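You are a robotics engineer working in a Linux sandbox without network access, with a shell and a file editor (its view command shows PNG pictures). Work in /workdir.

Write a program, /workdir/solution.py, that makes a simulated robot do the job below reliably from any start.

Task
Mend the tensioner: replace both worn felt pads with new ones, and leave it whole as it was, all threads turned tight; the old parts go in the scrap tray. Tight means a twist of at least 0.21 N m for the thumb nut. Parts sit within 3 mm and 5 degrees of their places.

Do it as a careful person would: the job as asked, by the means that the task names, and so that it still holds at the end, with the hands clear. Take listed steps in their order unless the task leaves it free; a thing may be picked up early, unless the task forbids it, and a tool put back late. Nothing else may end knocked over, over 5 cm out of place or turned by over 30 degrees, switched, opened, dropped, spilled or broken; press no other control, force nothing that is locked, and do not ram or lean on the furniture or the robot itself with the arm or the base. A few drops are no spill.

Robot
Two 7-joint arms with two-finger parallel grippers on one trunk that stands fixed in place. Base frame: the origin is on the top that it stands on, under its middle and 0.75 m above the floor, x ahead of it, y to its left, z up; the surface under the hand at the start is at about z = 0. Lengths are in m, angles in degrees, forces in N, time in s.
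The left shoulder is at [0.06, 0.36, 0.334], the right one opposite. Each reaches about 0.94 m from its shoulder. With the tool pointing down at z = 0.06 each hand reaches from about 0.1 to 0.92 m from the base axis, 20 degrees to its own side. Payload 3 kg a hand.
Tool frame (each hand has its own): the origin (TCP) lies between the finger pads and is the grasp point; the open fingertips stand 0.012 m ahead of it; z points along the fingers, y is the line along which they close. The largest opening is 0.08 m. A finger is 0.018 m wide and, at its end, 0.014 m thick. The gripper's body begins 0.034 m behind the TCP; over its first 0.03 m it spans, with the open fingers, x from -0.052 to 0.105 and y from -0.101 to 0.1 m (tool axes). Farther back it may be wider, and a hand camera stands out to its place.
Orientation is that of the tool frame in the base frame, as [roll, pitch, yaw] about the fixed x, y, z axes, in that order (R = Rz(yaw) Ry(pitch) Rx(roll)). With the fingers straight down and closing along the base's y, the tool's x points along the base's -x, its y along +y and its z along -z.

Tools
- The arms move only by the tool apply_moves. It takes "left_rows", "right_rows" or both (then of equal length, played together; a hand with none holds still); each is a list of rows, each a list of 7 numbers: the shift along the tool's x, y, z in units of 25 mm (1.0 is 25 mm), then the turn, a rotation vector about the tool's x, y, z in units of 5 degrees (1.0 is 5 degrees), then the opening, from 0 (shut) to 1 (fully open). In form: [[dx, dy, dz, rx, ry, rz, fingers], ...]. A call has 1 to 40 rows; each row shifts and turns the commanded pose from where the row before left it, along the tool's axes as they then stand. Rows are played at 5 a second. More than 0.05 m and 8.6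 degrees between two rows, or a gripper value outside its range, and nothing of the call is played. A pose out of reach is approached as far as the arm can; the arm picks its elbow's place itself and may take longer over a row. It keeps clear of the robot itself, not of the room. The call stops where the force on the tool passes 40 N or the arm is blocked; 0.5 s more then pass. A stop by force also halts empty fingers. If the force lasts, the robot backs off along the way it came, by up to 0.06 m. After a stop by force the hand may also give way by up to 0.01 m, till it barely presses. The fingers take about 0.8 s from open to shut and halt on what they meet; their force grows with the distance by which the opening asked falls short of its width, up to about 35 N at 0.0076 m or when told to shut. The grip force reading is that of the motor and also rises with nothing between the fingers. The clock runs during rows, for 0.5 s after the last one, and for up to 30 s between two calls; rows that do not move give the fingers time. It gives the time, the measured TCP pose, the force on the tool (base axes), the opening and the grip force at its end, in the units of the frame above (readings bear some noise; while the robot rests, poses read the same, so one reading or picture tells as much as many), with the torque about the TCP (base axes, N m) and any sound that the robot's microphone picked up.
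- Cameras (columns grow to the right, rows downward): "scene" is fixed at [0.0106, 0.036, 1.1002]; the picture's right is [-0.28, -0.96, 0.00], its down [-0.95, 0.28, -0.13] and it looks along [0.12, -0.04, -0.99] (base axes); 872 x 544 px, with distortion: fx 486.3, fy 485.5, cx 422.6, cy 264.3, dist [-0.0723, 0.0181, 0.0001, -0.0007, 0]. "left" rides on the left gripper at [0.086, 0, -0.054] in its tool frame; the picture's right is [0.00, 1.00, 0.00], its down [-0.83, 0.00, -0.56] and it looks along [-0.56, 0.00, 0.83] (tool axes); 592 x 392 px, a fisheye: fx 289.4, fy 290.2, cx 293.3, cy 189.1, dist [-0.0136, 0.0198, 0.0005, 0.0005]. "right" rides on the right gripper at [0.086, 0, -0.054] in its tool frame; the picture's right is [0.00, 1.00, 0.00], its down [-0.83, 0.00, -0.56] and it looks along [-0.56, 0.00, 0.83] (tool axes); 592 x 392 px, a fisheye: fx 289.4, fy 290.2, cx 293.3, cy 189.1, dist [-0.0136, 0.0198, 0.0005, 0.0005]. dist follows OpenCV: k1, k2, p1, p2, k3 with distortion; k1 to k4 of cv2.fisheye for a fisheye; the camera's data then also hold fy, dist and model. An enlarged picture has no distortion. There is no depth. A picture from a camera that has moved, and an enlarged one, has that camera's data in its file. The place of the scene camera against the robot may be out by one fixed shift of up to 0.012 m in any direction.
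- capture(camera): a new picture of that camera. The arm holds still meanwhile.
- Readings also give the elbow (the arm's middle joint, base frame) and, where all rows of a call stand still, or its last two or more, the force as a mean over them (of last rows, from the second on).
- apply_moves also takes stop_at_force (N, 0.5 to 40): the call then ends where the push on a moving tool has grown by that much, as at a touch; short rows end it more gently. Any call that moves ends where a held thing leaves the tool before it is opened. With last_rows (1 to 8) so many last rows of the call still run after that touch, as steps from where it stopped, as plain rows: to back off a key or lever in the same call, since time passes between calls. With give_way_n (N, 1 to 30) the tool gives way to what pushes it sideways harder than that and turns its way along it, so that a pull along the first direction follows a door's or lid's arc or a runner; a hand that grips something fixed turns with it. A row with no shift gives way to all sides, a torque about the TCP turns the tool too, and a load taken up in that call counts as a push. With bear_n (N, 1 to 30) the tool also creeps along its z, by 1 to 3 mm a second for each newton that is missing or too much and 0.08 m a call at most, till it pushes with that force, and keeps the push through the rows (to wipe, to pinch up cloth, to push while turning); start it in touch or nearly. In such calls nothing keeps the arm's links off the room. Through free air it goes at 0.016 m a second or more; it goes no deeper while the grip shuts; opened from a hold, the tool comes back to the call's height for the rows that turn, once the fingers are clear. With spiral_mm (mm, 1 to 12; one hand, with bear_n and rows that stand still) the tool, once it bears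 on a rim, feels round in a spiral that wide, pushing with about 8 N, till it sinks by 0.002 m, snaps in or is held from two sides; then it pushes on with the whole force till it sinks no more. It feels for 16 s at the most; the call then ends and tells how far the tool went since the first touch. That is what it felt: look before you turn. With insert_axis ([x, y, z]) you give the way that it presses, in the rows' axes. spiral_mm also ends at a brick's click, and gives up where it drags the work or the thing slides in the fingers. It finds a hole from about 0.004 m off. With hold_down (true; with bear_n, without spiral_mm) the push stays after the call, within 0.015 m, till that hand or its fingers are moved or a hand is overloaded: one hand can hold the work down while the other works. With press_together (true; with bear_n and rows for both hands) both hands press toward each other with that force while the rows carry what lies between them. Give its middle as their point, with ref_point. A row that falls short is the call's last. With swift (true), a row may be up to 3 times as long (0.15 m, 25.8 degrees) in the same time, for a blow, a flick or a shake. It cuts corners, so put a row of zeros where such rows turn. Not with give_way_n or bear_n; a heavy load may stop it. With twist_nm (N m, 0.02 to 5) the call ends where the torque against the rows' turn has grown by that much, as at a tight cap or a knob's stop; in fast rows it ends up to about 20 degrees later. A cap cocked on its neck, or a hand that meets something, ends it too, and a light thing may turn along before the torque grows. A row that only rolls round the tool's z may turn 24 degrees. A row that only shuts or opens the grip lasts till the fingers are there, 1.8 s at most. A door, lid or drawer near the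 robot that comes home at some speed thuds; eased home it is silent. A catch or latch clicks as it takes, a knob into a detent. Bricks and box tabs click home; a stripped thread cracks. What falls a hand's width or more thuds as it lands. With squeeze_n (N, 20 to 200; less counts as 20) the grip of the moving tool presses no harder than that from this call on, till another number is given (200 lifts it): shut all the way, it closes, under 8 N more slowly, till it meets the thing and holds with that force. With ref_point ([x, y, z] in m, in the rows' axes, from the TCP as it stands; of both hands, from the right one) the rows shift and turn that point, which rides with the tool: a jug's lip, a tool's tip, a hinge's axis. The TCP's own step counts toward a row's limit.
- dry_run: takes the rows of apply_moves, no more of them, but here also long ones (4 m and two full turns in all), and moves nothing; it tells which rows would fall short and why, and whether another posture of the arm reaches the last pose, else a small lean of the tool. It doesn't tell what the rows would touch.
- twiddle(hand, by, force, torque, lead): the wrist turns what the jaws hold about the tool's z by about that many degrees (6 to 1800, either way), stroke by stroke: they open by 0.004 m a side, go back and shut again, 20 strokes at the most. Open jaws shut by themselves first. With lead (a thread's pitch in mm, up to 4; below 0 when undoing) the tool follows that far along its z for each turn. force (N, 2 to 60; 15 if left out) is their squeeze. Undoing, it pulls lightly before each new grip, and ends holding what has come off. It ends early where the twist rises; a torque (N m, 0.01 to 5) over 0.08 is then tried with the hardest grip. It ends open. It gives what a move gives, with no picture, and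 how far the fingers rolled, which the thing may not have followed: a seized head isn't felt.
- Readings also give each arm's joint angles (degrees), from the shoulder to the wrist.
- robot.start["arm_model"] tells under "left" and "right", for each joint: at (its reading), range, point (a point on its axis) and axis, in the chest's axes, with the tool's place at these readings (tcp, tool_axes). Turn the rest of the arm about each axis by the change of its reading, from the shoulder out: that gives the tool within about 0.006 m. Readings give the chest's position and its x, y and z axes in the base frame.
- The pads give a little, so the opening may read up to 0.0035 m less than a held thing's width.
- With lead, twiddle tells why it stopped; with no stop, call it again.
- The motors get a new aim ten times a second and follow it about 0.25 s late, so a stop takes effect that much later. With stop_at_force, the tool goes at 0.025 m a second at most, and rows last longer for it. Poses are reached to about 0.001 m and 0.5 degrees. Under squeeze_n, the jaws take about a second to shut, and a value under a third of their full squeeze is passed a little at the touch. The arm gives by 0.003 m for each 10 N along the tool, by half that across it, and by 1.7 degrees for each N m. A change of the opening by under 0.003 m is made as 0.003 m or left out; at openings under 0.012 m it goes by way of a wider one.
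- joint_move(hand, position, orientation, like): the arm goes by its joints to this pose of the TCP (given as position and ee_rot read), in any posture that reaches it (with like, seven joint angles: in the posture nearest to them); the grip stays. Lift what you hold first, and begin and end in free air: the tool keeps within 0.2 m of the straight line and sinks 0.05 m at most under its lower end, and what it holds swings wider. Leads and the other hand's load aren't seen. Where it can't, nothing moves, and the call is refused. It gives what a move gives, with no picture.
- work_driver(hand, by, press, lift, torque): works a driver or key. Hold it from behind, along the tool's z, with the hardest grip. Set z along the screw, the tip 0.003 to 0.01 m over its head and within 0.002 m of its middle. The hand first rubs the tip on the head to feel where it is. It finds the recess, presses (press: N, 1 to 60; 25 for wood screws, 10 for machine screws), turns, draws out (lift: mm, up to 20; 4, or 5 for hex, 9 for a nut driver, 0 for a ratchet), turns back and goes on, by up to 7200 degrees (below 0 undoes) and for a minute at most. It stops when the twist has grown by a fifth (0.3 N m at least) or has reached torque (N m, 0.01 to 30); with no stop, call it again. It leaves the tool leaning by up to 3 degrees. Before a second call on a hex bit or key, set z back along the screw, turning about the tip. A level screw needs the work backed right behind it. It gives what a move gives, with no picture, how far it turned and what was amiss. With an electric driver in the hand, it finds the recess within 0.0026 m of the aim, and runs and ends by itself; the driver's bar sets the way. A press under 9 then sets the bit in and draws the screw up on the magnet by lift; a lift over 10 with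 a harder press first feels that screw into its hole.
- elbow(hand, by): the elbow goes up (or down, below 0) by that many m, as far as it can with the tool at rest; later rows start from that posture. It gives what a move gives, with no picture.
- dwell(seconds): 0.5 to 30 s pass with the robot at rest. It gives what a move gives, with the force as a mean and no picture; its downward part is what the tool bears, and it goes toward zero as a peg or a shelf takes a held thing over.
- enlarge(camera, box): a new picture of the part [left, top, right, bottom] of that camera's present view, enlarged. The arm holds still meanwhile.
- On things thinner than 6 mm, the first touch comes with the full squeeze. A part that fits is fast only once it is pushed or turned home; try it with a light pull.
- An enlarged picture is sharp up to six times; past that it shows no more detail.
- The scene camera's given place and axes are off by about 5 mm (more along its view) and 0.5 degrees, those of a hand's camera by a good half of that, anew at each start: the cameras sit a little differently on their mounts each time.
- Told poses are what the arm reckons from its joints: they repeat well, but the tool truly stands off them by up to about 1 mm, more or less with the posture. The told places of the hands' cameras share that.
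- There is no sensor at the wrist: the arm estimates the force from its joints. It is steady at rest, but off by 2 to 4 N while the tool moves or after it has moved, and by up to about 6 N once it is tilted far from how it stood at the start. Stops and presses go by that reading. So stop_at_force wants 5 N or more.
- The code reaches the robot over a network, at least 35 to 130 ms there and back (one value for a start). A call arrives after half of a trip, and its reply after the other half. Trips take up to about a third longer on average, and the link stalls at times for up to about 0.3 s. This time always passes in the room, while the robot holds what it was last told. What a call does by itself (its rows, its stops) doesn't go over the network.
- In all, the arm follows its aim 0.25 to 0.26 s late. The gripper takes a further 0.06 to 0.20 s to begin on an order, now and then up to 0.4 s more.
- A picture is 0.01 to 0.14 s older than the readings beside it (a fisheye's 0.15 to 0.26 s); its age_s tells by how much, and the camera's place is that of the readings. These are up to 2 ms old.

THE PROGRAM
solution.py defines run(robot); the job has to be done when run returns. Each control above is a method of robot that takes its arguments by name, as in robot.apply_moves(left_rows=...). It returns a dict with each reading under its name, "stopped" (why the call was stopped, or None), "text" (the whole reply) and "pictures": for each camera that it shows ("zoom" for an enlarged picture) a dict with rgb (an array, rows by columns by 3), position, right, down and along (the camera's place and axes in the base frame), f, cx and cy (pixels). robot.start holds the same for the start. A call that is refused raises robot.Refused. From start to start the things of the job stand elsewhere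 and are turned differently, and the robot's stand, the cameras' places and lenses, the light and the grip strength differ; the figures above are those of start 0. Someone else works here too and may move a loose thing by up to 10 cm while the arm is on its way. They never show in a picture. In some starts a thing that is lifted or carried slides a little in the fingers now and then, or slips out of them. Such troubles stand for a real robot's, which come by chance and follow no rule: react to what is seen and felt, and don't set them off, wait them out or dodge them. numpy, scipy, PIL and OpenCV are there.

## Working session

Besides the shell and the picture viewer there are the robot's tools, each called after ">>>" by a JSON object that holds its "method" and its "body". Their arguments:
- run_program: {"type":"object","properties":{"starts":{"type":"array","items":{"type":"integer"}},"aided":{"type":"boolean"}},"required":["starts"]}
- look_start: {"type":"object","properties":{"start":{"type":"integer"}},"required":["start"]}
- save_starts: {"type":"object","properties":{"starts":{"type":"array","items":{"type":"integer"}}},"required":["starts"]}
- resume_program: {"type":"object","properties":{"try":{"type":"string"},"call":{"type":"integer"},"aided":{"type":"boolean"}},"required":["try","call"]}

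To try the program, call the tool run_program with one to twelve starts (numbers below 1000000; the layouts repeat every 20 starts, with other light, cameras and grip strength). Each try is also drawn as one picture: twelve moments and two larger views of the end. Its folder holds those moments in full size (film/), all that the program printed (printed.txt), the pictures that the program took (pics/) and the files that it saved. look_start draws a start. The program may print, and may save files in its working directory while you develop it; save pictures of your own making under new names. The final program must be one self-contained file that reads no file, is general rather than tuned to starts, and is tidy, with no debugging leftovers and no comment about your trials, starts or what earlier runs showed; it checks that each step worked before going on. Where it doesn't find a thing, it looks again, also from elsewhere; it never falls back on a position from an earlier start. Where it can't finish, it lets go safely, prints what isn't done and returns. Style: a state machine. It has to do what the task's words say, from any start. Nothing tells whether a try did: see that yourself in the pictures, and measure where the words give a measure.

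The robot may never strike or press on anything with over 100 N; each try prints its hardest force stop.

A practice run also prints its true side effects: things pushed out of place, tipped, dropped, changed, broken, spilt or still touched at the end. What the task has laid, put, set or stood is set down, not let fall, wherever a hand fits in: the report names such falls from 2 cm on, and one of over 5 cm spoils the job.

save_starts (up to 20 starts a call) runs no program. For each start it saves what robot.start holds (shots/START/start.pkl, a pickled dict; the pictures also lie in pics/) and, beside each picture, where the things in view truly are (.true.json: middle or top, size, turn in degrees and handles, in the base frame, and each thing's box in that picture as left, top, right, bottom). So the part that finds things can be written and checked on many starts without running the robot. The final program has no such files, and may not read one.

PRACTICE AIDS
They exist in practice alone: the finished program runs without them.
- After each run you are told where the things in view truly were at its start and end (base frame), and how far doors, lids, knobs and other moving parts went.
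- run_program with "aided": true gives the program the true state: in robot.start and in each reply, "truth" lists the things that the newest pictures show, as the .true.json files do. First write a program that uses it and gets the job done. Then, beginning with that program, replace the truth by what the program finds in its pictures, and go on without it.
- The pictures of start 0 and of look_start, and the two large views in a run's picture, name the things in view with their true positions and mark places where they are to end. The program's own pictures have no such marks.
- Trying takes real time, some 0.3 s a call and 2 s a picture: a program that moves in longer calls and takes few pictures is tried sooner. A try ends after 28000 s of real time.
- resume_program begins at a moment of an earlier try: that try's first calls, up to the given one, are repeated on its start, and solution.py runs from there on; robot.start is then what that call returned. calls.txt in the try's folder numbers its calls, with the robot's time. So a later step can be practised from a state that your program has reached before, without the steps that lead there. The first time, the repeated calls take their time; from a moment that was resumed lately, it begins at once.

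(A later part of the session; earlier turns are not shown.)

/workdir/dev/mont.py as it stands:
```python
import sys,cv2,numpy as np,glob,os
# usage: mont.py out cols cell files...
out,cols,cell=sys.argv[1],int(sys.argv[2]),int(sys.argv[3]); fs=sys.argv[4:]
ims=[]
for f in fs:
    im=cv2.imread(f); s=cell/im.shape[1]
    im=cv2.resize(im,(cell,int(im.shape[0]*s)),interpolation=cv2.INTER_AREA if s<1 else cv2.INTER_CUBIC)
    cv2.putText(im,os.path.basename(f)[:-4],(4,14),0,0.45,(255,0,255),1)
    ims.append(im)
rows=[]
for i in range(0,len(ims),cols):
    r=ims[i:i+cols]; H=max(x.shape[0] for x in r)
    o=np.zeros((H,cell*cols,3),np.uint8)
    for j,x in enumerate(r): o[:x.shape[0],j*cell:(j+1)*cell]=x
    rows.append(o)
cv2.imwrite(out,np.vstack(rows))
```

```bash
cd /workdir; ls; ls dev runs; cat dev/base.py; echo ------; cat dev/e7.py
```

```text
dev
pics
runs
shots
solution.py
start0
dev:
base.py
e1.py
e2.py
e3.py
e4.py
e5.py
e6.py
e7.py
log.sh
mont.py

runs:
002_start1
003_start0
004_start0
005_start0
006_start0
007_start0
008_start1
009_start1
010_start1
import pickle, time
import numpy as np, cv2
from scipy.spatial.transform import Rotation as Rot

def rpy(a): return Rot.from_euler('xyz', a, degrees=True).as_matrix()
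def down(yaw, tilt=0.0):
    """tool x points along heading yaw; tilt turns about tool y"""
    c, s = np.cos(np.radians(yaw)), np.sin(np.radians(yaw))
    R = np.array([[c, s, 0], [s, -c, 0], [0, 0, -1.0]])
    return R @ Rot.from_euler('y', tilt, degrees=True).as_matrix()

class Bot:
    def __init__(s, robot):
        s.r = robot; s.last = robot.start; s.n = 0
        s.grip = {h: min(1.0, s.last[h + '_opening'] / 0.08) for h in ('left', 'right')}
        s.cmd = {h: s.meas(h) for h in ('left', 'right')}
    def meas(s, h): return np.array(s.last[h + '_position']), rpy(s.last[h + '_ee_rot'])
    def pose(s, h): return s.cmd[h]
    def sync(s, h): s.cmd[h] = s.meas(h)
    def call(s, h, name, **kw):
        s.last = getattr(s.r, name)(**kw); s.show(h, name)
        print('   TEXT:', [l for l in s.last['text'].split('\n') if not l.startswith(('left', 'right', 'chest', 't:'))])
        return s.last
    def truth(s, names):
        for t in s.last.get('truth') or []:
            if t['name'] in names: print('   TRUTH', t['name'], t.get('centre'), t.get('yaw'), t.get('tilt'))
    def rows(s, h, p, R=None, grip=None, step=0.04, turn=8.0):
        p0, R0 = s.pose(h)
        R = R0 if R is None else R
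        g = s.grip[h] if grip is None else grip
        rv = Rot.from_matrix(R0.T @ R).as_rotvec()
        d = np.asarray(p) - p0
        n = int(max(1, np.ceil(np.linalg.norm(d) / step), np.ceil(np.degrees(np.linalg.norm(rv)) / turn)))
        out = []
        for i in range(n):
            Ri = R0 @ Rot.from_rotvec(rv * i / n).as_matrix()
            out.append([*(Ri.T @ d / n / 0.025), *(np.degrees(rv) / n / 5), g])
        return [[float(v) for v in r] for r in out]
    def play(s, h, rows, **kw):
        for i in range(0, len(rows), 40):
            s.last = s.r.apply_moves(**{h + '_rows': rows[i:i + 40]}, **kw)
            if s.last['stopped']: break
        s.grip[h] = rows[-1][6]
        p, R = s.cmd[h]
        for r in rows:
            p = p + R @ np.array(r[:3]) * 0.025; R = R @ Rot.from_rotvec(np.radians(5 * np.array(r[3:6]))).as_matrix()
        s.cmd[h] = (p, R)
        if s.last['stopped'] or 'bear_n' in kw or 'give_way_n' in kw:
            print('   TEXT:', [l for l in s.last['text'].split('\n') if not l.startswith(('left', 'right', 'chest', 't:'))])
            s.sync(h)
        s.show(h)
        if np.linalg.norm(s.meas(h)[0] - s.cmd[h][0]) > 0.008:
            print(s.last['text']); raise RuntimeError('fell short')
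        return s.last
    def show(s, h, tag=''):
        L = s.last
        p, R = s.meas(h); pc, Rc = s.cmd[h]
        print(tag, h[0], 't', L['t'], L[h + '_position'], L[h + '_ee_rot'], 'err', ((p - pc) * 1000).round(1), np.degrees(Rot.from_matrix(R @ Rc.T).as_rotvec()).round(1), 'F', L[h + '_contact_force'], 'M', L[h + '_moment'], 'op', L[h + '_opening'], L[h + '_finger_force'], 'q', L[h + '_joint angles'], 'stop', L['stopped'])
    def go(s, h, p, R=None, grip=None, step=0.04, turn=8.0, **kw):
        return s.play(h, s.rows(h, p, R, grip, step, turn), **kw)
    def fingers(s, h, g, n=1, **kw):
        return s.play(h, [[0, 0, 0, 0, 0, 0, g]] * n, **kw)
    def snap(s, cam, name, box=None):
        r = s.r.capture(camera=cam) if box is None else s.r.enlarge(camera=cam, box=box)
        P = r['pictures'][cam if box is None else 'zoom']
        P = dict(P); P['state'] = {k: v for k, v in s.last.items() if k not in ('pictures', 'arm_model')}
        P['truth'] = r.get('truth')
        pickle.dump(P, open(name + '.pkl', 'wb'))
        cv2.imwrite(name + '.png', P['rgb'][:, :, ::-1])
        return r

def fk(model, q, chest):
    R = np.eye(3); t = np.zeros(3); pts = []
    for a, p, d in zip(model['axis'], model['point'], np.radians(np.array(q) - model['at'])):
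        a = np.array(a) / np.linalg.norm(a); p = np.array(p)
        pts.append(R @ p + t + chest)
        Ri = Rot.from_rotvec(a * d).as_matrix()
        t = t + R @ (p - Ri @ p); R = R @ Ri
    return R @ np.array(model['tcp']) + t + chest, R @ np.array(model['tool_axes']).T, np.array(pts)
def dry(b, h, wps, tag):
    keep = dict(b.cmd); rows = []
    for p, R in wps:
        rows += b.rows(h, p, R, step=0.06, turn=25); b.cmd[h] = (np.array(p, float), R)
    b.cmd = keep
    r = b.r.dry_run(**{h + '_rows': rows})
    msg = r.get(h + ' hand would fall short')
    print('DRY', tag, 'ok' if msg is None else msg[msg.index('('):][:200])
    return msg is None
def park_left(b, q):
    m = b.r.start['arm_model']['left']
    p, R, _ = fk(m, q, np.array(b.r.start['chest position']))
    b.call('left', 'joint_move', hand='left', position=p.tolist(), orientation=Rot.from_matrix(R).as_euler('xyz', degrees=True).tolist(), like=q)
    b.sync('left')
------
h = 'right'
def find(b, name):
    r = b.r.capture(camera=h)
    return [t for t in r['truth'] if t['name'] == name and 'centre' in t]
def must(b):
    if b.last['stopped']: raise RuntimeError('stopped')
def stroke(b, sign, dz, n=8, a=4.5, **kw):
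    rows = [[0, 0, 0, 0, 0, 0, 0.5]] + [[0, 0, dz / 0.025, 0, 0, 0, 0.5]] + [[0, 0, 0, 0, 0, -sign * a, 0.5]] * n + [[0, 0, 0, 0, 0, 0, 0.5]] + [[0, 0, 0, 0, 0, 0, 0.0]]
    b.play(h, rows)
    return b.play(h, [[0, 0, 0, 0, 0, sign * a, 0.0]] * n, **kw)
def run(robot):
    b = Bot(robot); b.grip[h] = 0.0
    x, y = 0.287, -0.02
    R = down(-90)
    b.play(h, [[0, 0, 0, 0, 0, 0, 0]] * 3, bear_n=8, spiral_mm=2)
    print(b.last['text'])
    b.fingers(h, 0.6)
    b.go(h, [x, y, 0.125], R); must(b)
    print(find(b, 'pressure plate'))
    pos = (0.29, 0.18)
    b.go(h, [*pos, 0.125], R, grip=0.8); b.go(h, [*pos, 0.03]); b.go(h, [*pos, 0.0135], step=0.003, stop_at_force=8); b.fingers(h, 0)
    b.go(h, [*pos, 0.11]); b.go(h, [x, y, 0.105]); b.go(h, [x, y, 0.065], step=0.002, stop_at_force=6)
    b.fingers(h, 0.7); b.go(h, [x, y, 0.125]); print(find(b, 'wire guard'))
    for i, (pos, sy) in enumerate((((0.328, -0.18), -0.032), ((0.38, -0.19), 0.032))):
        b.go(h, [*pos, 0.125], R, grip=0.6); b.go(h, [*pos, 0.04]); b.snap(h, f'nut{i}_at40'); b.go(h, [*pos, 0.017], step=0.003, stop_at_force=8); b.fingers(h, 0)
        b.go(h, [*pos, 0.115]); b.go(h, [x, y + sy, 0.11]); b.go(h, [x, y + sy, 0.11], down(-160))
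        b.snap(h, f'nut{i}_over', [220, 200, 370, 350])
        b.go(h, [x, y + sy, 0.08], step=0.002, stop_at_force=6)
        b.snap(h, f'nut{i}_on', [220, 200, 370, 350])
        p, Rn = b.pose(h)
        b.go(h, p - [0, 0, 0.001])
        b.play(h, [[0, 0, 0, 0, 0, 0, 0.5], [0, 0, 0, 0, 0, 0, 0.5]] + [[0, 0, 0, 0, 0, 0, 0.0]])
        b.go(h, [x, y + sy, p[2] - 0.001], down(20), grip=0.5, turn=8.5) if False else None
        for k in range(16):
            stroke(b, 1, 0.000625 if k else 0, twist_nm=0.2 if i == 0 else 0.12) if k else b.play(h, [[0, 0, 0, 0, 0, -4.5, 0.0]] * 8 + [[0, 0, 0, 0, 0, 4.5, 0.0]] * 8)
            st = b.last['stopped']
            print('NUT', k, [(t['centre'], t['yaw']) for t in find(b, 'thumb nut') if abs(t['centre'][1] - y - sy) < 0.01])
            if st: break
        b.call(h, 'dwell', seconds=1)
        for k in range(4):
            b.play(h, [[0, 0, 0, 0, 0, 0.4, 0.0]])
        print('NUT', [(t['centre'], t['yaw']) for t in find(b, 'thumb nut') if abs(t['centre'][1] - y - sy) < 0.01])
        b.fingers(h, 0.5)
        p, Rn = b.pose(h)
        b.go(h, [p[0], p[1], 0.125]); b.go(h, [p[0], p[1], 0.125], R)
```

>>> {"method": "resume_program", "body": {"try": "runs/010_start1", "call": 213, "aided": true}}

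```text
start 1: the program ran to its end; ended at 449 s after 65 calls; force stops 2, the hardest at 65 N; side effects: none; picture: runs/011_start1/film.png
truly, at the start (base frame, m): felt pad middle [0.374, 0.242, 0.005], turned 108.0 degrees; felt pad middle [0.207, 0.12, 0.005], turned -106.0 degrees; pressure plate middle [0.287, -0.02, 0.052], turned -90.0 degrees; wire guard middle [0.287, -0.02, 0.06], turned -90.0 degrees; thumb nut middle [0.287, 0.012, 0.072], turned -90.0 degrees; thumb nut middle [0.287, -0.052, 0.072], turned -90.0 degrees; worn felt pad middle [0.287, -0.02, 0.033], turned -90.0 degrees; worn felt pad middle [0.287, -0.02, 0.043], turned -90.0 degrees; scrap tray top [0.307, -0.31, 0.004], turned -90.0 degrees; leaflet middle [0.566, 0.032, 0.133], turned -87.0 degrees; stock carton middle [0.647, -0.54, 0.05], turned -87.0 degrees; scrap tray middle [0.307, -0.31, 0.014], turned -90.0 degrees
truly, at the end (base frame, m): felt pad middle [0.287, -0.019, 0.033], turned 90.0 degrees; pressure plate middle [0.287, -0.021, 0.052], turned -90.0 degrees; wire guard middle [0.287, -0.021, 0.06], turned -90.0 degrees; thumb nut middle [0.063, 0.001, 0.015], turned 150.0 degrees; thumb nut middle [0.329, -0.179, 0.008], turned -15.0 degrees; worn felt pad middle [0.329, -0.291, 0.019], turned -90.0 degrees; worn felt pad middle [0.332, -0.291, 0.009], turned -90.0 degrees; scrap tray top [0.312, -0.31, 0.004], turned -90.0 degrees; leaflet middle [0.566, 0.032, 0.133], turned -87.0 degrees; scrap tray middle [0.312, -0.31, 0.014], turned -90.0 degrees
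, 31.6, 7.6] stop None
NUT 0 []
 r t 438.8 [0.2851, 0.0129, 0.1076] [-180.0, 0.0, 20.1] err [-0.3  0.4 -0.1] [-0.1 -0.   0.2] F [-0.7, -1.2, 0.3] M [0.13, -0.22, -0.03] op 0.0 34.3 q [-78.2, -10.1, 139.9, 149.4, 16.2, 23.8, -152.9] stop None
   TEXT: ['head pan, tilt: [-14.6, 67.1]', 'stops so far: 2, the hardest at 65 N', 'stopped in row 4 (right hand): the torque grew by the amount asked; the commanded pose is now the measured one']
 r t 440.4 [0.2849, 0.0128, 0.1074] [-179.9, 0.0, -41.1] err [0. 0. 0.] [0. 0. 0.] F [-0.6, -1.7, 1.8] M [0.09, -0.22, 0.11] op 0.0 33.6 q [-67.7, -12.2, 130.5, 149.1, 22.8, 24.6, -96.4] stop stopped in row 4 (right hand): the torque grew by the amount asked; the commanded pose is now the measured one
NUT 1 []
dwell r t 442.1 [0.2849, 0.0128, 0.1075] [-179.9, 0.0, -41.1] err [0.  0.  0.1] [0. 0. 0.] F [-0.6, -1.7, 1.7] M [0.09, -0.22, 0.1] op 0.0 33.9 q [-67.7, -12.2, 130.5, 149.1, 22.8, 24.6, -96.4] stop None
   TEXT: ['head pan, tilt: [-14.6, 67.1]', 'stops so far: 2, the hardest at 65 N']
 r t 442.9 [0.285, 0.0128, 0.1075] [-179.9, 0.0, -43.3] err [0.1 0.  0.1] [-0.  -0.  -0.2] F [-0.6, -1.8, 2.2] M [0.25, -0.12, 0.1] op 0.0 33.7 q [-67.2, -12.4, 130.0, 149.0, 23.2, 24.6, -94.4] stop None
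 r t 443.6 [0.2847, 0.013, 0.1074] [-179.9, 0.1, -45.2] err [-0.2  0.2  0. ] [ 0.1  0.1 -0.1] F [-0.6, -1.8, 2.2] M [0.14, -0.24, 0.05] op 0.0 33.8 q [-66.7, -12.5, 129.7, 149.0, 23.5, 24.7, -92.7] stop None
 r t 444.4 [0.2847, 0.013, 0.1074] [-179.9, 0.1, -47.0] err [-0.2  0.2  0. ] [0.1 0.1 0.1] F [-0.8, -1.5, 1.7] M [0.21, -0.19, 0.02] op 0.0 34.0 q [-66.4, -12.6, 129.3, 149.0, 23.9, 24.7, -91.2] stop None
 r t 445.2 [0.2848, 0.0129, 0.1073] [-179.9, 0.1, -49.2] err [-0.1  0.1 -0.1] [ 0.1  0.1 -0.1] F [-1.1, -1.9, 1.3] M [0.22, -0.14, 0.13] op 0.0 34.1 q [-65.9, -12.8, 128.9, 149.0, 24.3, 24.8, -89.3] stop None
NUT []
 r t 446.5 [0.2848, 0.0129, 0.1072] [-179.9, 0.1, -49.2] err [-0.1  0.1 -0.2] [ 0.1  0.1 -0.1] F [-1.2, -1.9, 1.3] M [0.22, -0.14, 0.13] op 0.0399 0.0 q [-65.9, -12.8, 128.9, 149.0, 24.3, 24.8, -89.3] stop None
 r t 447.3 [0.2844, 0.0127, 0.1247] [-179.9, 0.1, -49.2] err [-0.5 -0.1 -0.3] [ 0.1  0.1 -0.1] F [-0.1, -2.1, 2.3] M [0.23, -0.1, 0.04] op 0.0399 0.0 q [-61.3, -8.7, 122.9, 149.6, 16.5, 26.5, -83.8] stop None
 r t 449.0 [0.2846, 0.0127, 0.1244] [-179.9, 0.2, -90.0] err [-0.3 -0.1 -0.6] [ 0.2 -0.1 -0. ] F [0.2, -1.7, 1.3] M [0.2, -0.01, 0.03] op 0.0399 0.1 q [-54.0, -11.1, 116.5, 149.3, 22.2, 27.2, -47.0] stop None
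```

```bash
cd /workdir; cat dev/log.sh; cut -c1-260 runs/011_start1/printed.txt | sed 's/ q \[.*\] stop/ stop/' | head -120; ls runs/011_start1
```

```text
d=${1:-$(ls -d /workdir/runs/* | tail -1)}
sed -e 's/ stop None//' -e 's/, /,/g' $d/printed.txt | grep -v "TEXT: \['head pan,tilt: [^']*'\]$" | sed -e 's/\] \[[-0-9.,]*\] err/] err/' -e 's/err \(\[[^]]*\]\) \[[^]]*\]/e\1/' -e 's/stop stopped in/STOP/' | grep -v "TEXT.*changed by as much"
   TEXT: ['the right tool went since the first touch: [-0.0002, 0.0001, -0.0158]', 'head pan, tilt: [-14.6, 67.1]', 'stopped in row 3 (right hand): it sank and bears again, or is held from two sides; the commanded pose is now the measured one']
 r t 368.7 [0.2873, -0.0204, 0.0641] [-179.8, 0.1, -90.2] err [0. 0. 0.] [0. 0. 0.] F [-1.2, -1.6, 0.4] M [0.16, -0.26, 0.23] op 0.0353 43.6 stop stopped in row 3 (right hand): it sank and bears again, or is held f
t: 368.7
left_position: [0.5222, 0.3994, 0.6749]
left_ee_rot: [-173.0, -1.0, 179.6]
left_contact_force: [-0.4, 0.8, 0.6]
left_mean force: [-0.27, 0.68, 0.55]
left_moment: [0.04, 0.11, -0.01]
left_opening: 0.08
left_finger_force: 0.1
left_joint angles: [53.5, -6.7, -55.3, 70.1, 1.6, 115.0, -1.3]
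left_elbow: [0.1199, 0.3918, 0.6531]
right_position: [0.2873, -0.0204, 0.0641]
right_ee_rot: [-179.8, 0.1, -90.2]
right_contact_force: [-1.2, -1.6, 0.4]
right_mean force: [-1.15, -1.44, 4.22]
right_moment: [0.16, -0.26, 0.23]
right_opening: 0.0353
right_finger_force: 43.6
right_joint angles: [6.6, 18.6, 41.4, 151.2, -41.2, 18.8, -3.8]
right_elbow: [0.212, -0.288, 0.614]
right joints allow a turn about the tool's z of: [200.0, -220.0]
the right tool went since the first touch: [-0.0002, 0.0001, -0.0158]
chest position: [0.0001, -0.0001, 0.3338]
chest axes: [[1.0, 0.0, 0.0], [0.0, 1.0, 0.0], [0.0, 0.0, 1.0]]
head pan, tilt: [-14.6, 67.1]
stopped in row 3 (right hand): it sank and bears again, or is held from two sides; the commanded pose is now the measured one
 r t 369.6 [0.2873, -0.0203, 0.0639] [-179.8, 0.2, -90.2] err [ 0.   0.1 -0.2] [ 0.1 -0.   0. ] F [-1.4, -1.8, 2.2] M [0.18, -0.24, 0.2] op 0.0483 0.0 stop None
 r t 370.9 [0.2866, -0.0202, 0.1246] [-179.8, 0.2, -90.2] err [-0.4 -0.2 -0.4] [ 0.2 -0.2 -0.2] F [0.3, -1.3, 1.2] M [0.14, -0.03, 0.01] op 0.0483 0.0 stop None
[{'name': 'pressure plate', 'centre': [0.287, -0.021, 0.052], 'size': [0.094, 0.036, 0.008], 'yaw': -90.0, 'tilt': 0, 'foot_top_z': [0.048, 0.056]}]
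 r t 372.8 [0.2896, 0.1801, 0.1245] [-179.8, -0.1, -90.2] err [-0.4  0.1 -0.5] [-0.1 -0.2 -0.2] F [0.5, -1.2, 0.8] M [0.15, -0.1, 0.05] op 0.0643 0.1 stop None
 r t 373.9 [0.2892, 0.1797, 0.0297] [-179.8, 0.1, -90.1] err [-0.8 -0.3 -0.3] [ 0.1 -0.2 -0.1] F [-0.3, -1.9, 1.0] M [0.32, -0.09, 0.15] op 0.0643 0.1 stop None
 r t 375.7 [0.2898, 0.1801, 0.0138] [-179.8, 0.2, -90.1] err [-0.2  0.1  0.3] [ 0.2 -0.2 -0.1] F [-1.4, -0.5, 2.6] M [0.01, -0.23, 0.14] op 0.0643 0.0 stop None
 r t 377.4 [0.2898, 0.18, 0.0139] [-179.7, 0.2, -90.2] err [-0.2 -0.   0.4] [ 0.2 -0.3 -0.2] F [-1.4, -0.6, 2.5] M [0.03, -0.24, 0.12] op 0.0428 43.4 stop None
 r t 378.6 [0.2896, 0.1798, 0.1106] [-179.8, 0.2, -90.1] err [-0.4 -0.2  0.6] [ 0.2 -0.2 -0.1] F [-0.4, -1.6, 1.1] M [0.14, -0.01, -0.08] op 0.0428 43.4 stop None
 r t 380.4 [0.2872, -0.0204, 0.1048] [180.0, 0.2, -90.1] err [ 0.2 -0.4 -0.2] [ 0.2 -0.  -0.1] F [0.4, -0.8, -0.8] M [0.04, 0.1, -0.06] op 0.0428 43.6 stop None
   TEXT: ['head pan, tilt: [-14.6, 67.1]', "stopped in row 16 (right hand): the force on the tool changed by as much as was asked; the commanded pose now lies on the row's line, as far along as the tool got"]
 r t 384.1 [0.2869, -0.0202, 0.0776] [180.0, 0.2, -90.1] err [0. 0. 0.] [0. 0. 0.] F [-0.6, -0.1, -0.1] M [-0.05, -0.13, 0.12] op 0.0428 44.0 stop stopped in row 16 (right hand): the force on the tool changed by as
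 r t 385.1 [0.2869, -0.0202, 0.0776] [180.0, 0.2, -90.1] err [0. 0. 0.] [0. 0. 0.] F [-0.5, -0.4, 0.3] M [-0.06, -0.13, 0.13] op 0.0559 0.0 stop None
 r t 386.1 [0.2871, -0.0196, 0.1251] [179.9, 0.3, -90.1] err [0.1 0.4 0.1] [0.1 0.1 0. ] F [-1.3, -1.6, 0.6] M [0.17, -0.15, -0.06] op 0.0559 0.1 stop None
[{'name': 'wire guard', 'centre': [0.287, -0.021, 0.06], 'size': [0.102, 0.044, 0.008], 'yaw': -90.0, 'tilt': 0, 'foot_top_z': [0.056, 0.064]}]
 r t 387.7 [0.3273, -0.1795, 0.1255] [-179.9, 0.1, -89.9] err [-0.7  0.5  0.5] [ 0.1 -0.1  0.1] F [-1.2, -1.6, 0.0] M [0.18, -0.11, 0.11] op 0.0479 0.0 stop None
 r t 389.3 [0.3284, -0.1798, 0.0408] [-179.8, -0.3, -89.9] err [0.4 0.2 0.8] [-0.3 -0.2  0.1] F [-0.5, -1.7, 1.8] M [0.27, -0.08, 0.14] op 0.0479 0.1 stop None
   TEXT: ['head pan, tilt: [-14.6, 67.1]', "stopped in row 6 (right hand): the force on the tool changed by as much as was asked; the commanded pose now lies on the row's line, as far along as the tool got"]
 r t 391.3 [0.3281, -0.1794, 0.0281] [-179.8, -0.3, -89.9] err [0. 0. 0.] [0. 0. 0.] F [0.0, -1.0, 2.2] M [0.08, -0.11, 0.17] op 0.0479 0.1 stop stopped in row 6 (right hand): the force on the tool changed by as mu
 r t 392.5 [0.3278, -0.1795, 0.0283] [-179.8, -0.3, -89.9] err [-0.3 -0.1  0.2] [0. 0. 0.] F [-0.1, -1.3, 2.7] M [0.17, -0.1, 0.19] op 0.0 31.2 stop None
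 r t 394.3 [0.3276, -0.181, 0.1146] [-179.8, -0.2, -89.9] err [-0.4 -1.  -0.4] [0.1 0.  0. ] F [-1.2, -1.5, 1.9] M [0.16, -0.21, -0.03] op 0.0 31.0 stop None
 r t 395.8 [0.2876, -0.0524, 0.1108] [180.0, -0.1, -90.0] err [ 0.6 -0.4  0.8] [ 0.2  0.2 -0.1] F [-1.3, -3.5, 2.5] M [0.3, -0.16, 0.05] op 0.0 30.3 stop None
 r t 398.2 [0.2867, -0.0528, 0.111] [179.6, 0.0, -160.0] err [-0.3 -0.8  1. ] [0.4 0.1 0. ] F [-0.1, -1.4, 0.8] M [0.12, -0.05, 0.0] op 0.0 31.0 stop None
   TEXT: ['head pan, tilt: [-14.6, 67.1]', 'stops so far: 1, the hardest at 40 N', 'stopped in row 10 (right hand): the force on the tool passed its limit at 40 N (the readings are from after the stop); the commanded pose is now the measured one']
 r t 400.8 [0.2872, -0.053, 0.0943] [179.6, 0.0, -159.8] err [0. 0. 0.] [0. 0. 0.] F [0.2, -1.1, 0.3] M [0.09, -0.06, 0.28] op 0.0 31.2 stop stopped in row 10 (right hand): the force on the tool passed its limit
 r t 401.7 [0.2872, -0.053, 0.0943] [179.6, 0.0, -159.8] err [0. 0. 1.] [0. 0. 0.] F [-1.0, -2.2, 4.9] M [0.03, -0.04, 0.25] op 0.0 31.1 stop None
 r t 404.1 [0.2873, -0.0531, 0.0944] [179.6, 0.0, -159.8] err [ 0.1 -0.1  1.1] [0. 0. 0.] F [0.0, -1.3, 0.5] M [0.2, -0.09, 0.13] op 0.0 34.2 stop None
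   TEXT: ['head pan, tilt: [-14.6, 67.1]', 'stops so far: 2, the hardest at 65 N', 'stopped in row 3 (right hand): the force on the tool passed its limit at 65 N (the readings are from after the stop); the commanded pose is now the measured one']
 r t 405.1 [0.2871, -0.0529, 0.0943] [179.7, -0.1, -140.7] err [0. 0. 0.] [0. 0. 0.] F [-1.6, -2.5, 1.4] M [0.28, -0.16, 0.04] op 0.0 0.1 stop stopped in row 3 (right hand): the force on the tool passed its lim
NUT 0 []
dwell r t 406.8 [0.2872, -0.053, 0.0943] [179.7, -0.1, -140.8] err [ 0.1 -0.1  0. ] [-0.  -0.  -0.1] F [-1.3, -2.1, 0.7] M [0.28, -0.18, 0.03] op 0.0 0.1 stop None
   TEXT: ['head pan, tilt: [-14.6, 67.1]', 'stops so far: 2, the hardest at 65 N']
 r t 407.6 [0.2872, -0.0531, 0.0943] [179.7, -0.1, -142.9] err [ 0.1 -0.2  0. ] [ 0.  -0.  -0.2] F [-0.6, -2.4, 0.8] M [0.2, -0.14, 0.11] op 0.0 0.1 stop None
 r t 408.4 [0.2873, -0.0532, 0.0944] [179.7, -0.1, -145.0] err [ 0.2 -0.3  0.1] [ 0.  -0.  -0.3] F [-0.2, -2.5, 0.8] M [0.32, -0.09, 0.13] op 0.0 0.1 stop None
 r t 409.1 [0.2872, -0.0531, 0.0944] [179.6, -0.1, -146.9] err [ 0.1 -0.2  0.1] [ 0.1  0.  -0.2] F [-0.5, -2.0, 0.9] M [0.26, 0.0, 0.09] op 0.0 0.1 stop None
 r t 409.9 [0.2872, -0.0531, 0.0944] [179.7, -0.1, -149.1] err [ 0.1 -0.2  0.1] [ 0.  -0.  -0.4] F [-1.0, -1.4, 1.0] M [0.13, -0.13, -0.02] op 0.0 0.1 stop None
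NUT []
 r t 411.2 [0.2872, -0.0531, 0.0943] [179.7, -0.1, -149.1] err [ 0.1 -0.2  0. ] [ 0.  -0.  -0.4] F [-1.0, -1.5, 1.0] M [0.15, -0.12, -0.03] op 0.0399 0.1 stop None
 r t 412.0 [0.2876, -0.0529, 0.125] [179.6, 0.0, -149.1] err [0.5 0.  0. ] [ 0.2 -0.1 -0.4] F [-2.1, -0.9, 0.1] M [0.21, -0.32, -0.08] op 0.0399 0.1 stop None
 r t 414.2 [0.2878, -0.053, 0.1248] [180.0, 0.4, -90.2] err [ 0.7 -0.1 -0.2] [ 0.4 -0.  -0.2] F [-2.0, -2.9, 2.0] M [0.29, -0.22, 0.02] op 0.0399 0.1 stop None
 r t 415.8 [0.3796, -0.1909, 0.1239] [179.9, 0.5, -90.1] err [-0.4 -0.9 -1.1] [ 0.5  0.1 -0.1] F [-0.9, -1.0, 1.0] M [0.03, 0.06, 0.11] op 0.0481 0.0 stop None
 r t 417.3 [0.3789, -0.1904, 0.0385] [179.9, 0.1, -90.3] err [-1.1 -0.4 -1.5] [ 0.1  0.1 -0.3] F [-0.1, -1.0, 1.3] M [0.11, -0.1, 0.3] op 0.0481 0.2 stop None
   TEXT: ['head pan, tilt: [-14.6, 67.1]', 'stops so far: 2, the hardest at 65 N', "stopped in row 6 (right hand): the force on the tool changed by as much as was asked; the commanded pose now lies on the row's line, as far along as the tool got"]
 r t 419.3 [0.3808, -0.1904, 0.0278] [179.8, 0.2, -90.3] err [0. 0. 0.] [0. 0. 0.] F [0.6, -3.9, 4.5] M [0.14, -0.03, 0.13] op 0.0479 0.1 stop stopped in row 6 (right hand): the force on the tool changed by as m
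 r t 420.4 [0.3794, -0.1901, 0.0268] [180.0, 0.1, -90.2] err [-1.4  0.3 -1. ] [-0.1 -0.2  0.1] F [-0.4, -2.3, 1.2] M [0.3, -0.18, 0.11] op 0.0281 44.0 stop None
 r t 421.9 [0.3787, -0.1897, 0.1143] [180.0, 0.0, -90.2] err [-1.3  0.3 -0.7] [-0.2 -0.2  0.1] F [-1.3, -0.7, -0.6] M [0.15, -0.38, -0.05] op 0.0281 44.3 stop None
 r t 423.9 [0.2849, 0.0127, 0.1093] [180.0, 0.0, -90.3] err [-2.1  0.7 -0.7] [-0.2 -0.2 -0. ] F [-0.7, -2.8, 1.5] M [0.33, -0.3, 0.03] op 0.0281 44.7 stop None
 r t 426.3 [0.2855, 0.0123, 0.1093] [179.9, 0.0, -159.7] err [-1.5  0.3 -0.7] [0.1 0.  0.3] F [-1.7, -1.6, 1.6] M [0.13, -0.22, -0.08] op 0.0281 43.8 stop None
   TEXT: ['head pan, tilt: [-14.6, 67.1]', 'stops so far: 2, the hardest at 65 N', "stopped in row 2 (right hand): the force on the tool changed by as much as was asked; the commanded pose now lies on the row's line, as far along as the tool got"]
 r t 427.4 [0.2854, 0.0125, 0.1093] [179.9, 0.0, -160.1] err [0. 0. 0.] [0. 0. 0.] F [-2.5, -1.5, 2.5] M [0.2, -0.25, -0.02] op 0.0281 44.2 stop stopped in row 2 (right hand): the force on the tool changed by as 
 r t 428.3 [0.2854, 0.0125, 0.1093] [179.9, 0.0, -160.1] err [0. 0. 1.] [0. 0. 0.] F [-2.9, -1.9, 4.9] M [0.2, -0.24, 0.0] op 0.0281 44.3 stop None
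 r t 430.7 [0.2854, 0.0125, 0.1092] [179.9, 0.0, -160.1] err [0.  0.  0.9] [0. 0. 0.] F [-1.9, -1.3, 1.6] M [0.2, -0.25, 0.0] op 0.0 33.9 stop None
 r t 434.5 [0.2854, 0.0122, 0.1085] [179.9, 0.1, -160.6] err [ 0.  -0.3  0.2] [ 0.  -0.1 -0.5] F [-0.6, -0.8, 1.3] M [0.15, -0.12, -0.03] op 0.0 33.5 stop None
NUT 0 []
 r t 438.8 [0.2851, 0.0129, 0.1076] [-180.0, 0.0, 20.1] err [-0.3  0.4 -0.1] [-0.1 -0.   0.2] F [-0.7, -1.2, 0.3] M [0.13, -0.22, -0.03] op 0.0 34.3 stop None
   TEXT: ['head pan, tilt: [-14.6, 67.1]', 'stops so far: 2, the hardest at 65 N', 'stopped in row 4 (right hand): the torque grew by the amount asked; the commanded pose is now the measured one']
 r t 440.4 [0.2849, 0.0128, 0.1074] [-179.9, 0.0, -41.1] err [0. 0. 0.] [0. 0. 0.] F [-0.6, -1.7, 1.8] M [0.09, -0.22, 0.11] op 0.0 33.6 stop stopped in row 4 (right hand): the torque grew by the amount asked; 
NUT 1 []
dwell r t 442.1 [0.2849, 0.0128, 0.1075] [-179.9, 0.0, -41.1] err [0.  0.  0.1] [0. 0. 0.] F [-0.6, -1.7, 1.7] M [0.09, -0.22, 0.1] op 0.0 33.9 stop None
   TEXT: ['head pan, tilt: [-14.6, 67.1]', 'stops so far: 2, the hardest at 65 N']
 r t 442.9 [0.285, 0.0128, 0.1075] [-179.9, 0.0, -43.3] err [0.1 0.  0.1] [-0.  -0.  -0.2] F [-0.6, -1.8, 2.2] M [0.25, -0.12, 0.1] op 0.0 33.7 stop None
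 r t 443.6 [0.2847, 0.013, 0.1074] [-179.9, 0.1, -45.2] err [-0.2  0.2  0. ] [ 0.1  0.1 -0.1] F [-0.6, -1.8, 2.2] M [0.14, -0.24, 0.05] op 0.0 33.8 stop None
 r t 444.4 [0.2847, 0.013, 0.1074] [-179.9, 0.1, -47.0] err [-0.2  0.2  0. ] [0.1 0.1 0.1] F [-0.8, -1.5, 1.7] M [0.21, -0.19, 0.02] op 0.0 34.0 stop None
 r t 445.2 [0.2848, 0.0129, 0.1073] [-179.9, 0.1, -49.2] err [-0.1  0.1 -0.1] [ 0.1  0.1 -0.1] F [-1.1, -1.9, 1.3] M [0.22, -0.14, 0.13] op 0.0 34.1 stop None
NUT []
 r t 446.5 [0.2848, 0.0129, 0.1072] [-179.9, 0.1, -49.2] err [-0.1  0.1 -0.2] [ 0.1  0.1 -0.1] F [-1.2, -1.9, 1.3] M [0.22, -0.14, 0.13] op 0.0399 0.0 stop None
 r t 447.3 [0.2844, 0.0127, 0.1247] [-179.9, 0.1, -49.2] err [-0.5 -0.1 -0.3] [ 0.1  0.1 -0.1] F [-0.1, -2.1, 2.3] M [0.23, -0.1, 0.04] op 0.0399 0.0 stop None
 r t 449.0 [0.2846, 0.0127, 0.1244] [-179.9, 0.2, -90.0] err [-0.3 -0.1 -0.6] [ 0.2 -0.1 -0. ] F [0.2, -1.7, 1.3] M [0.2, -0.01, 0.03] op 0.0399 0.1 stop None
calls.txt
film
film.png
nut0_at40.pkl
nut0_at40.png
nut0_on.pkl
nut0_on.png
nut0_over.pkl
nut0_over.png
nut1_at40.pkl
nut1_at40.png
nut1_on.pkl
nut1_on.png
nut1_over.pkl
nut1_over.png
pics
printed.txt
solution.py
```

View /workdir/runs/011_start1/film.png

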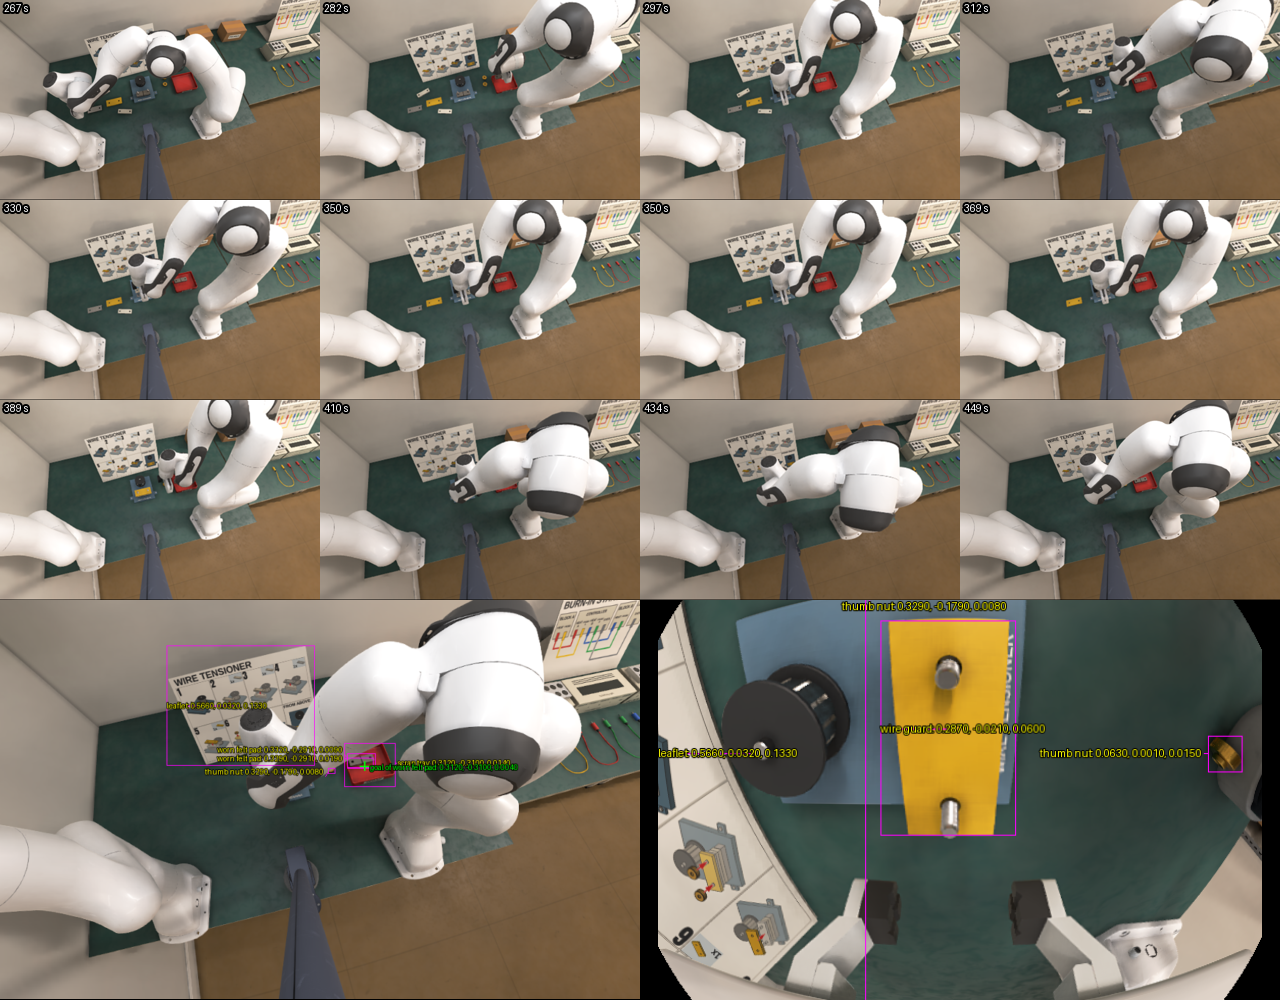

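```bash
cd /workdir/runs/011_start1; python ../../dev/mont.py /tmp/m.png 3 500 nut0_at40.png nut0_over.png nut0_on.png nut1_at40.png nut1_over.png nut1_on.png; grep -n "" calls.txt | sed -n '225,232p' | cut -c1-400
```

```text
225:225 385.1 s apply_moves
226:226 386.1 s apply_moves
227:227 386.1 s capture
228:228 387.7 s apply_moves
229:229 389.3 s apply_moves
230:230 389.4 s capture
231:231 391.3 s apply_moves
232:232 392.5 s apply_moves
```

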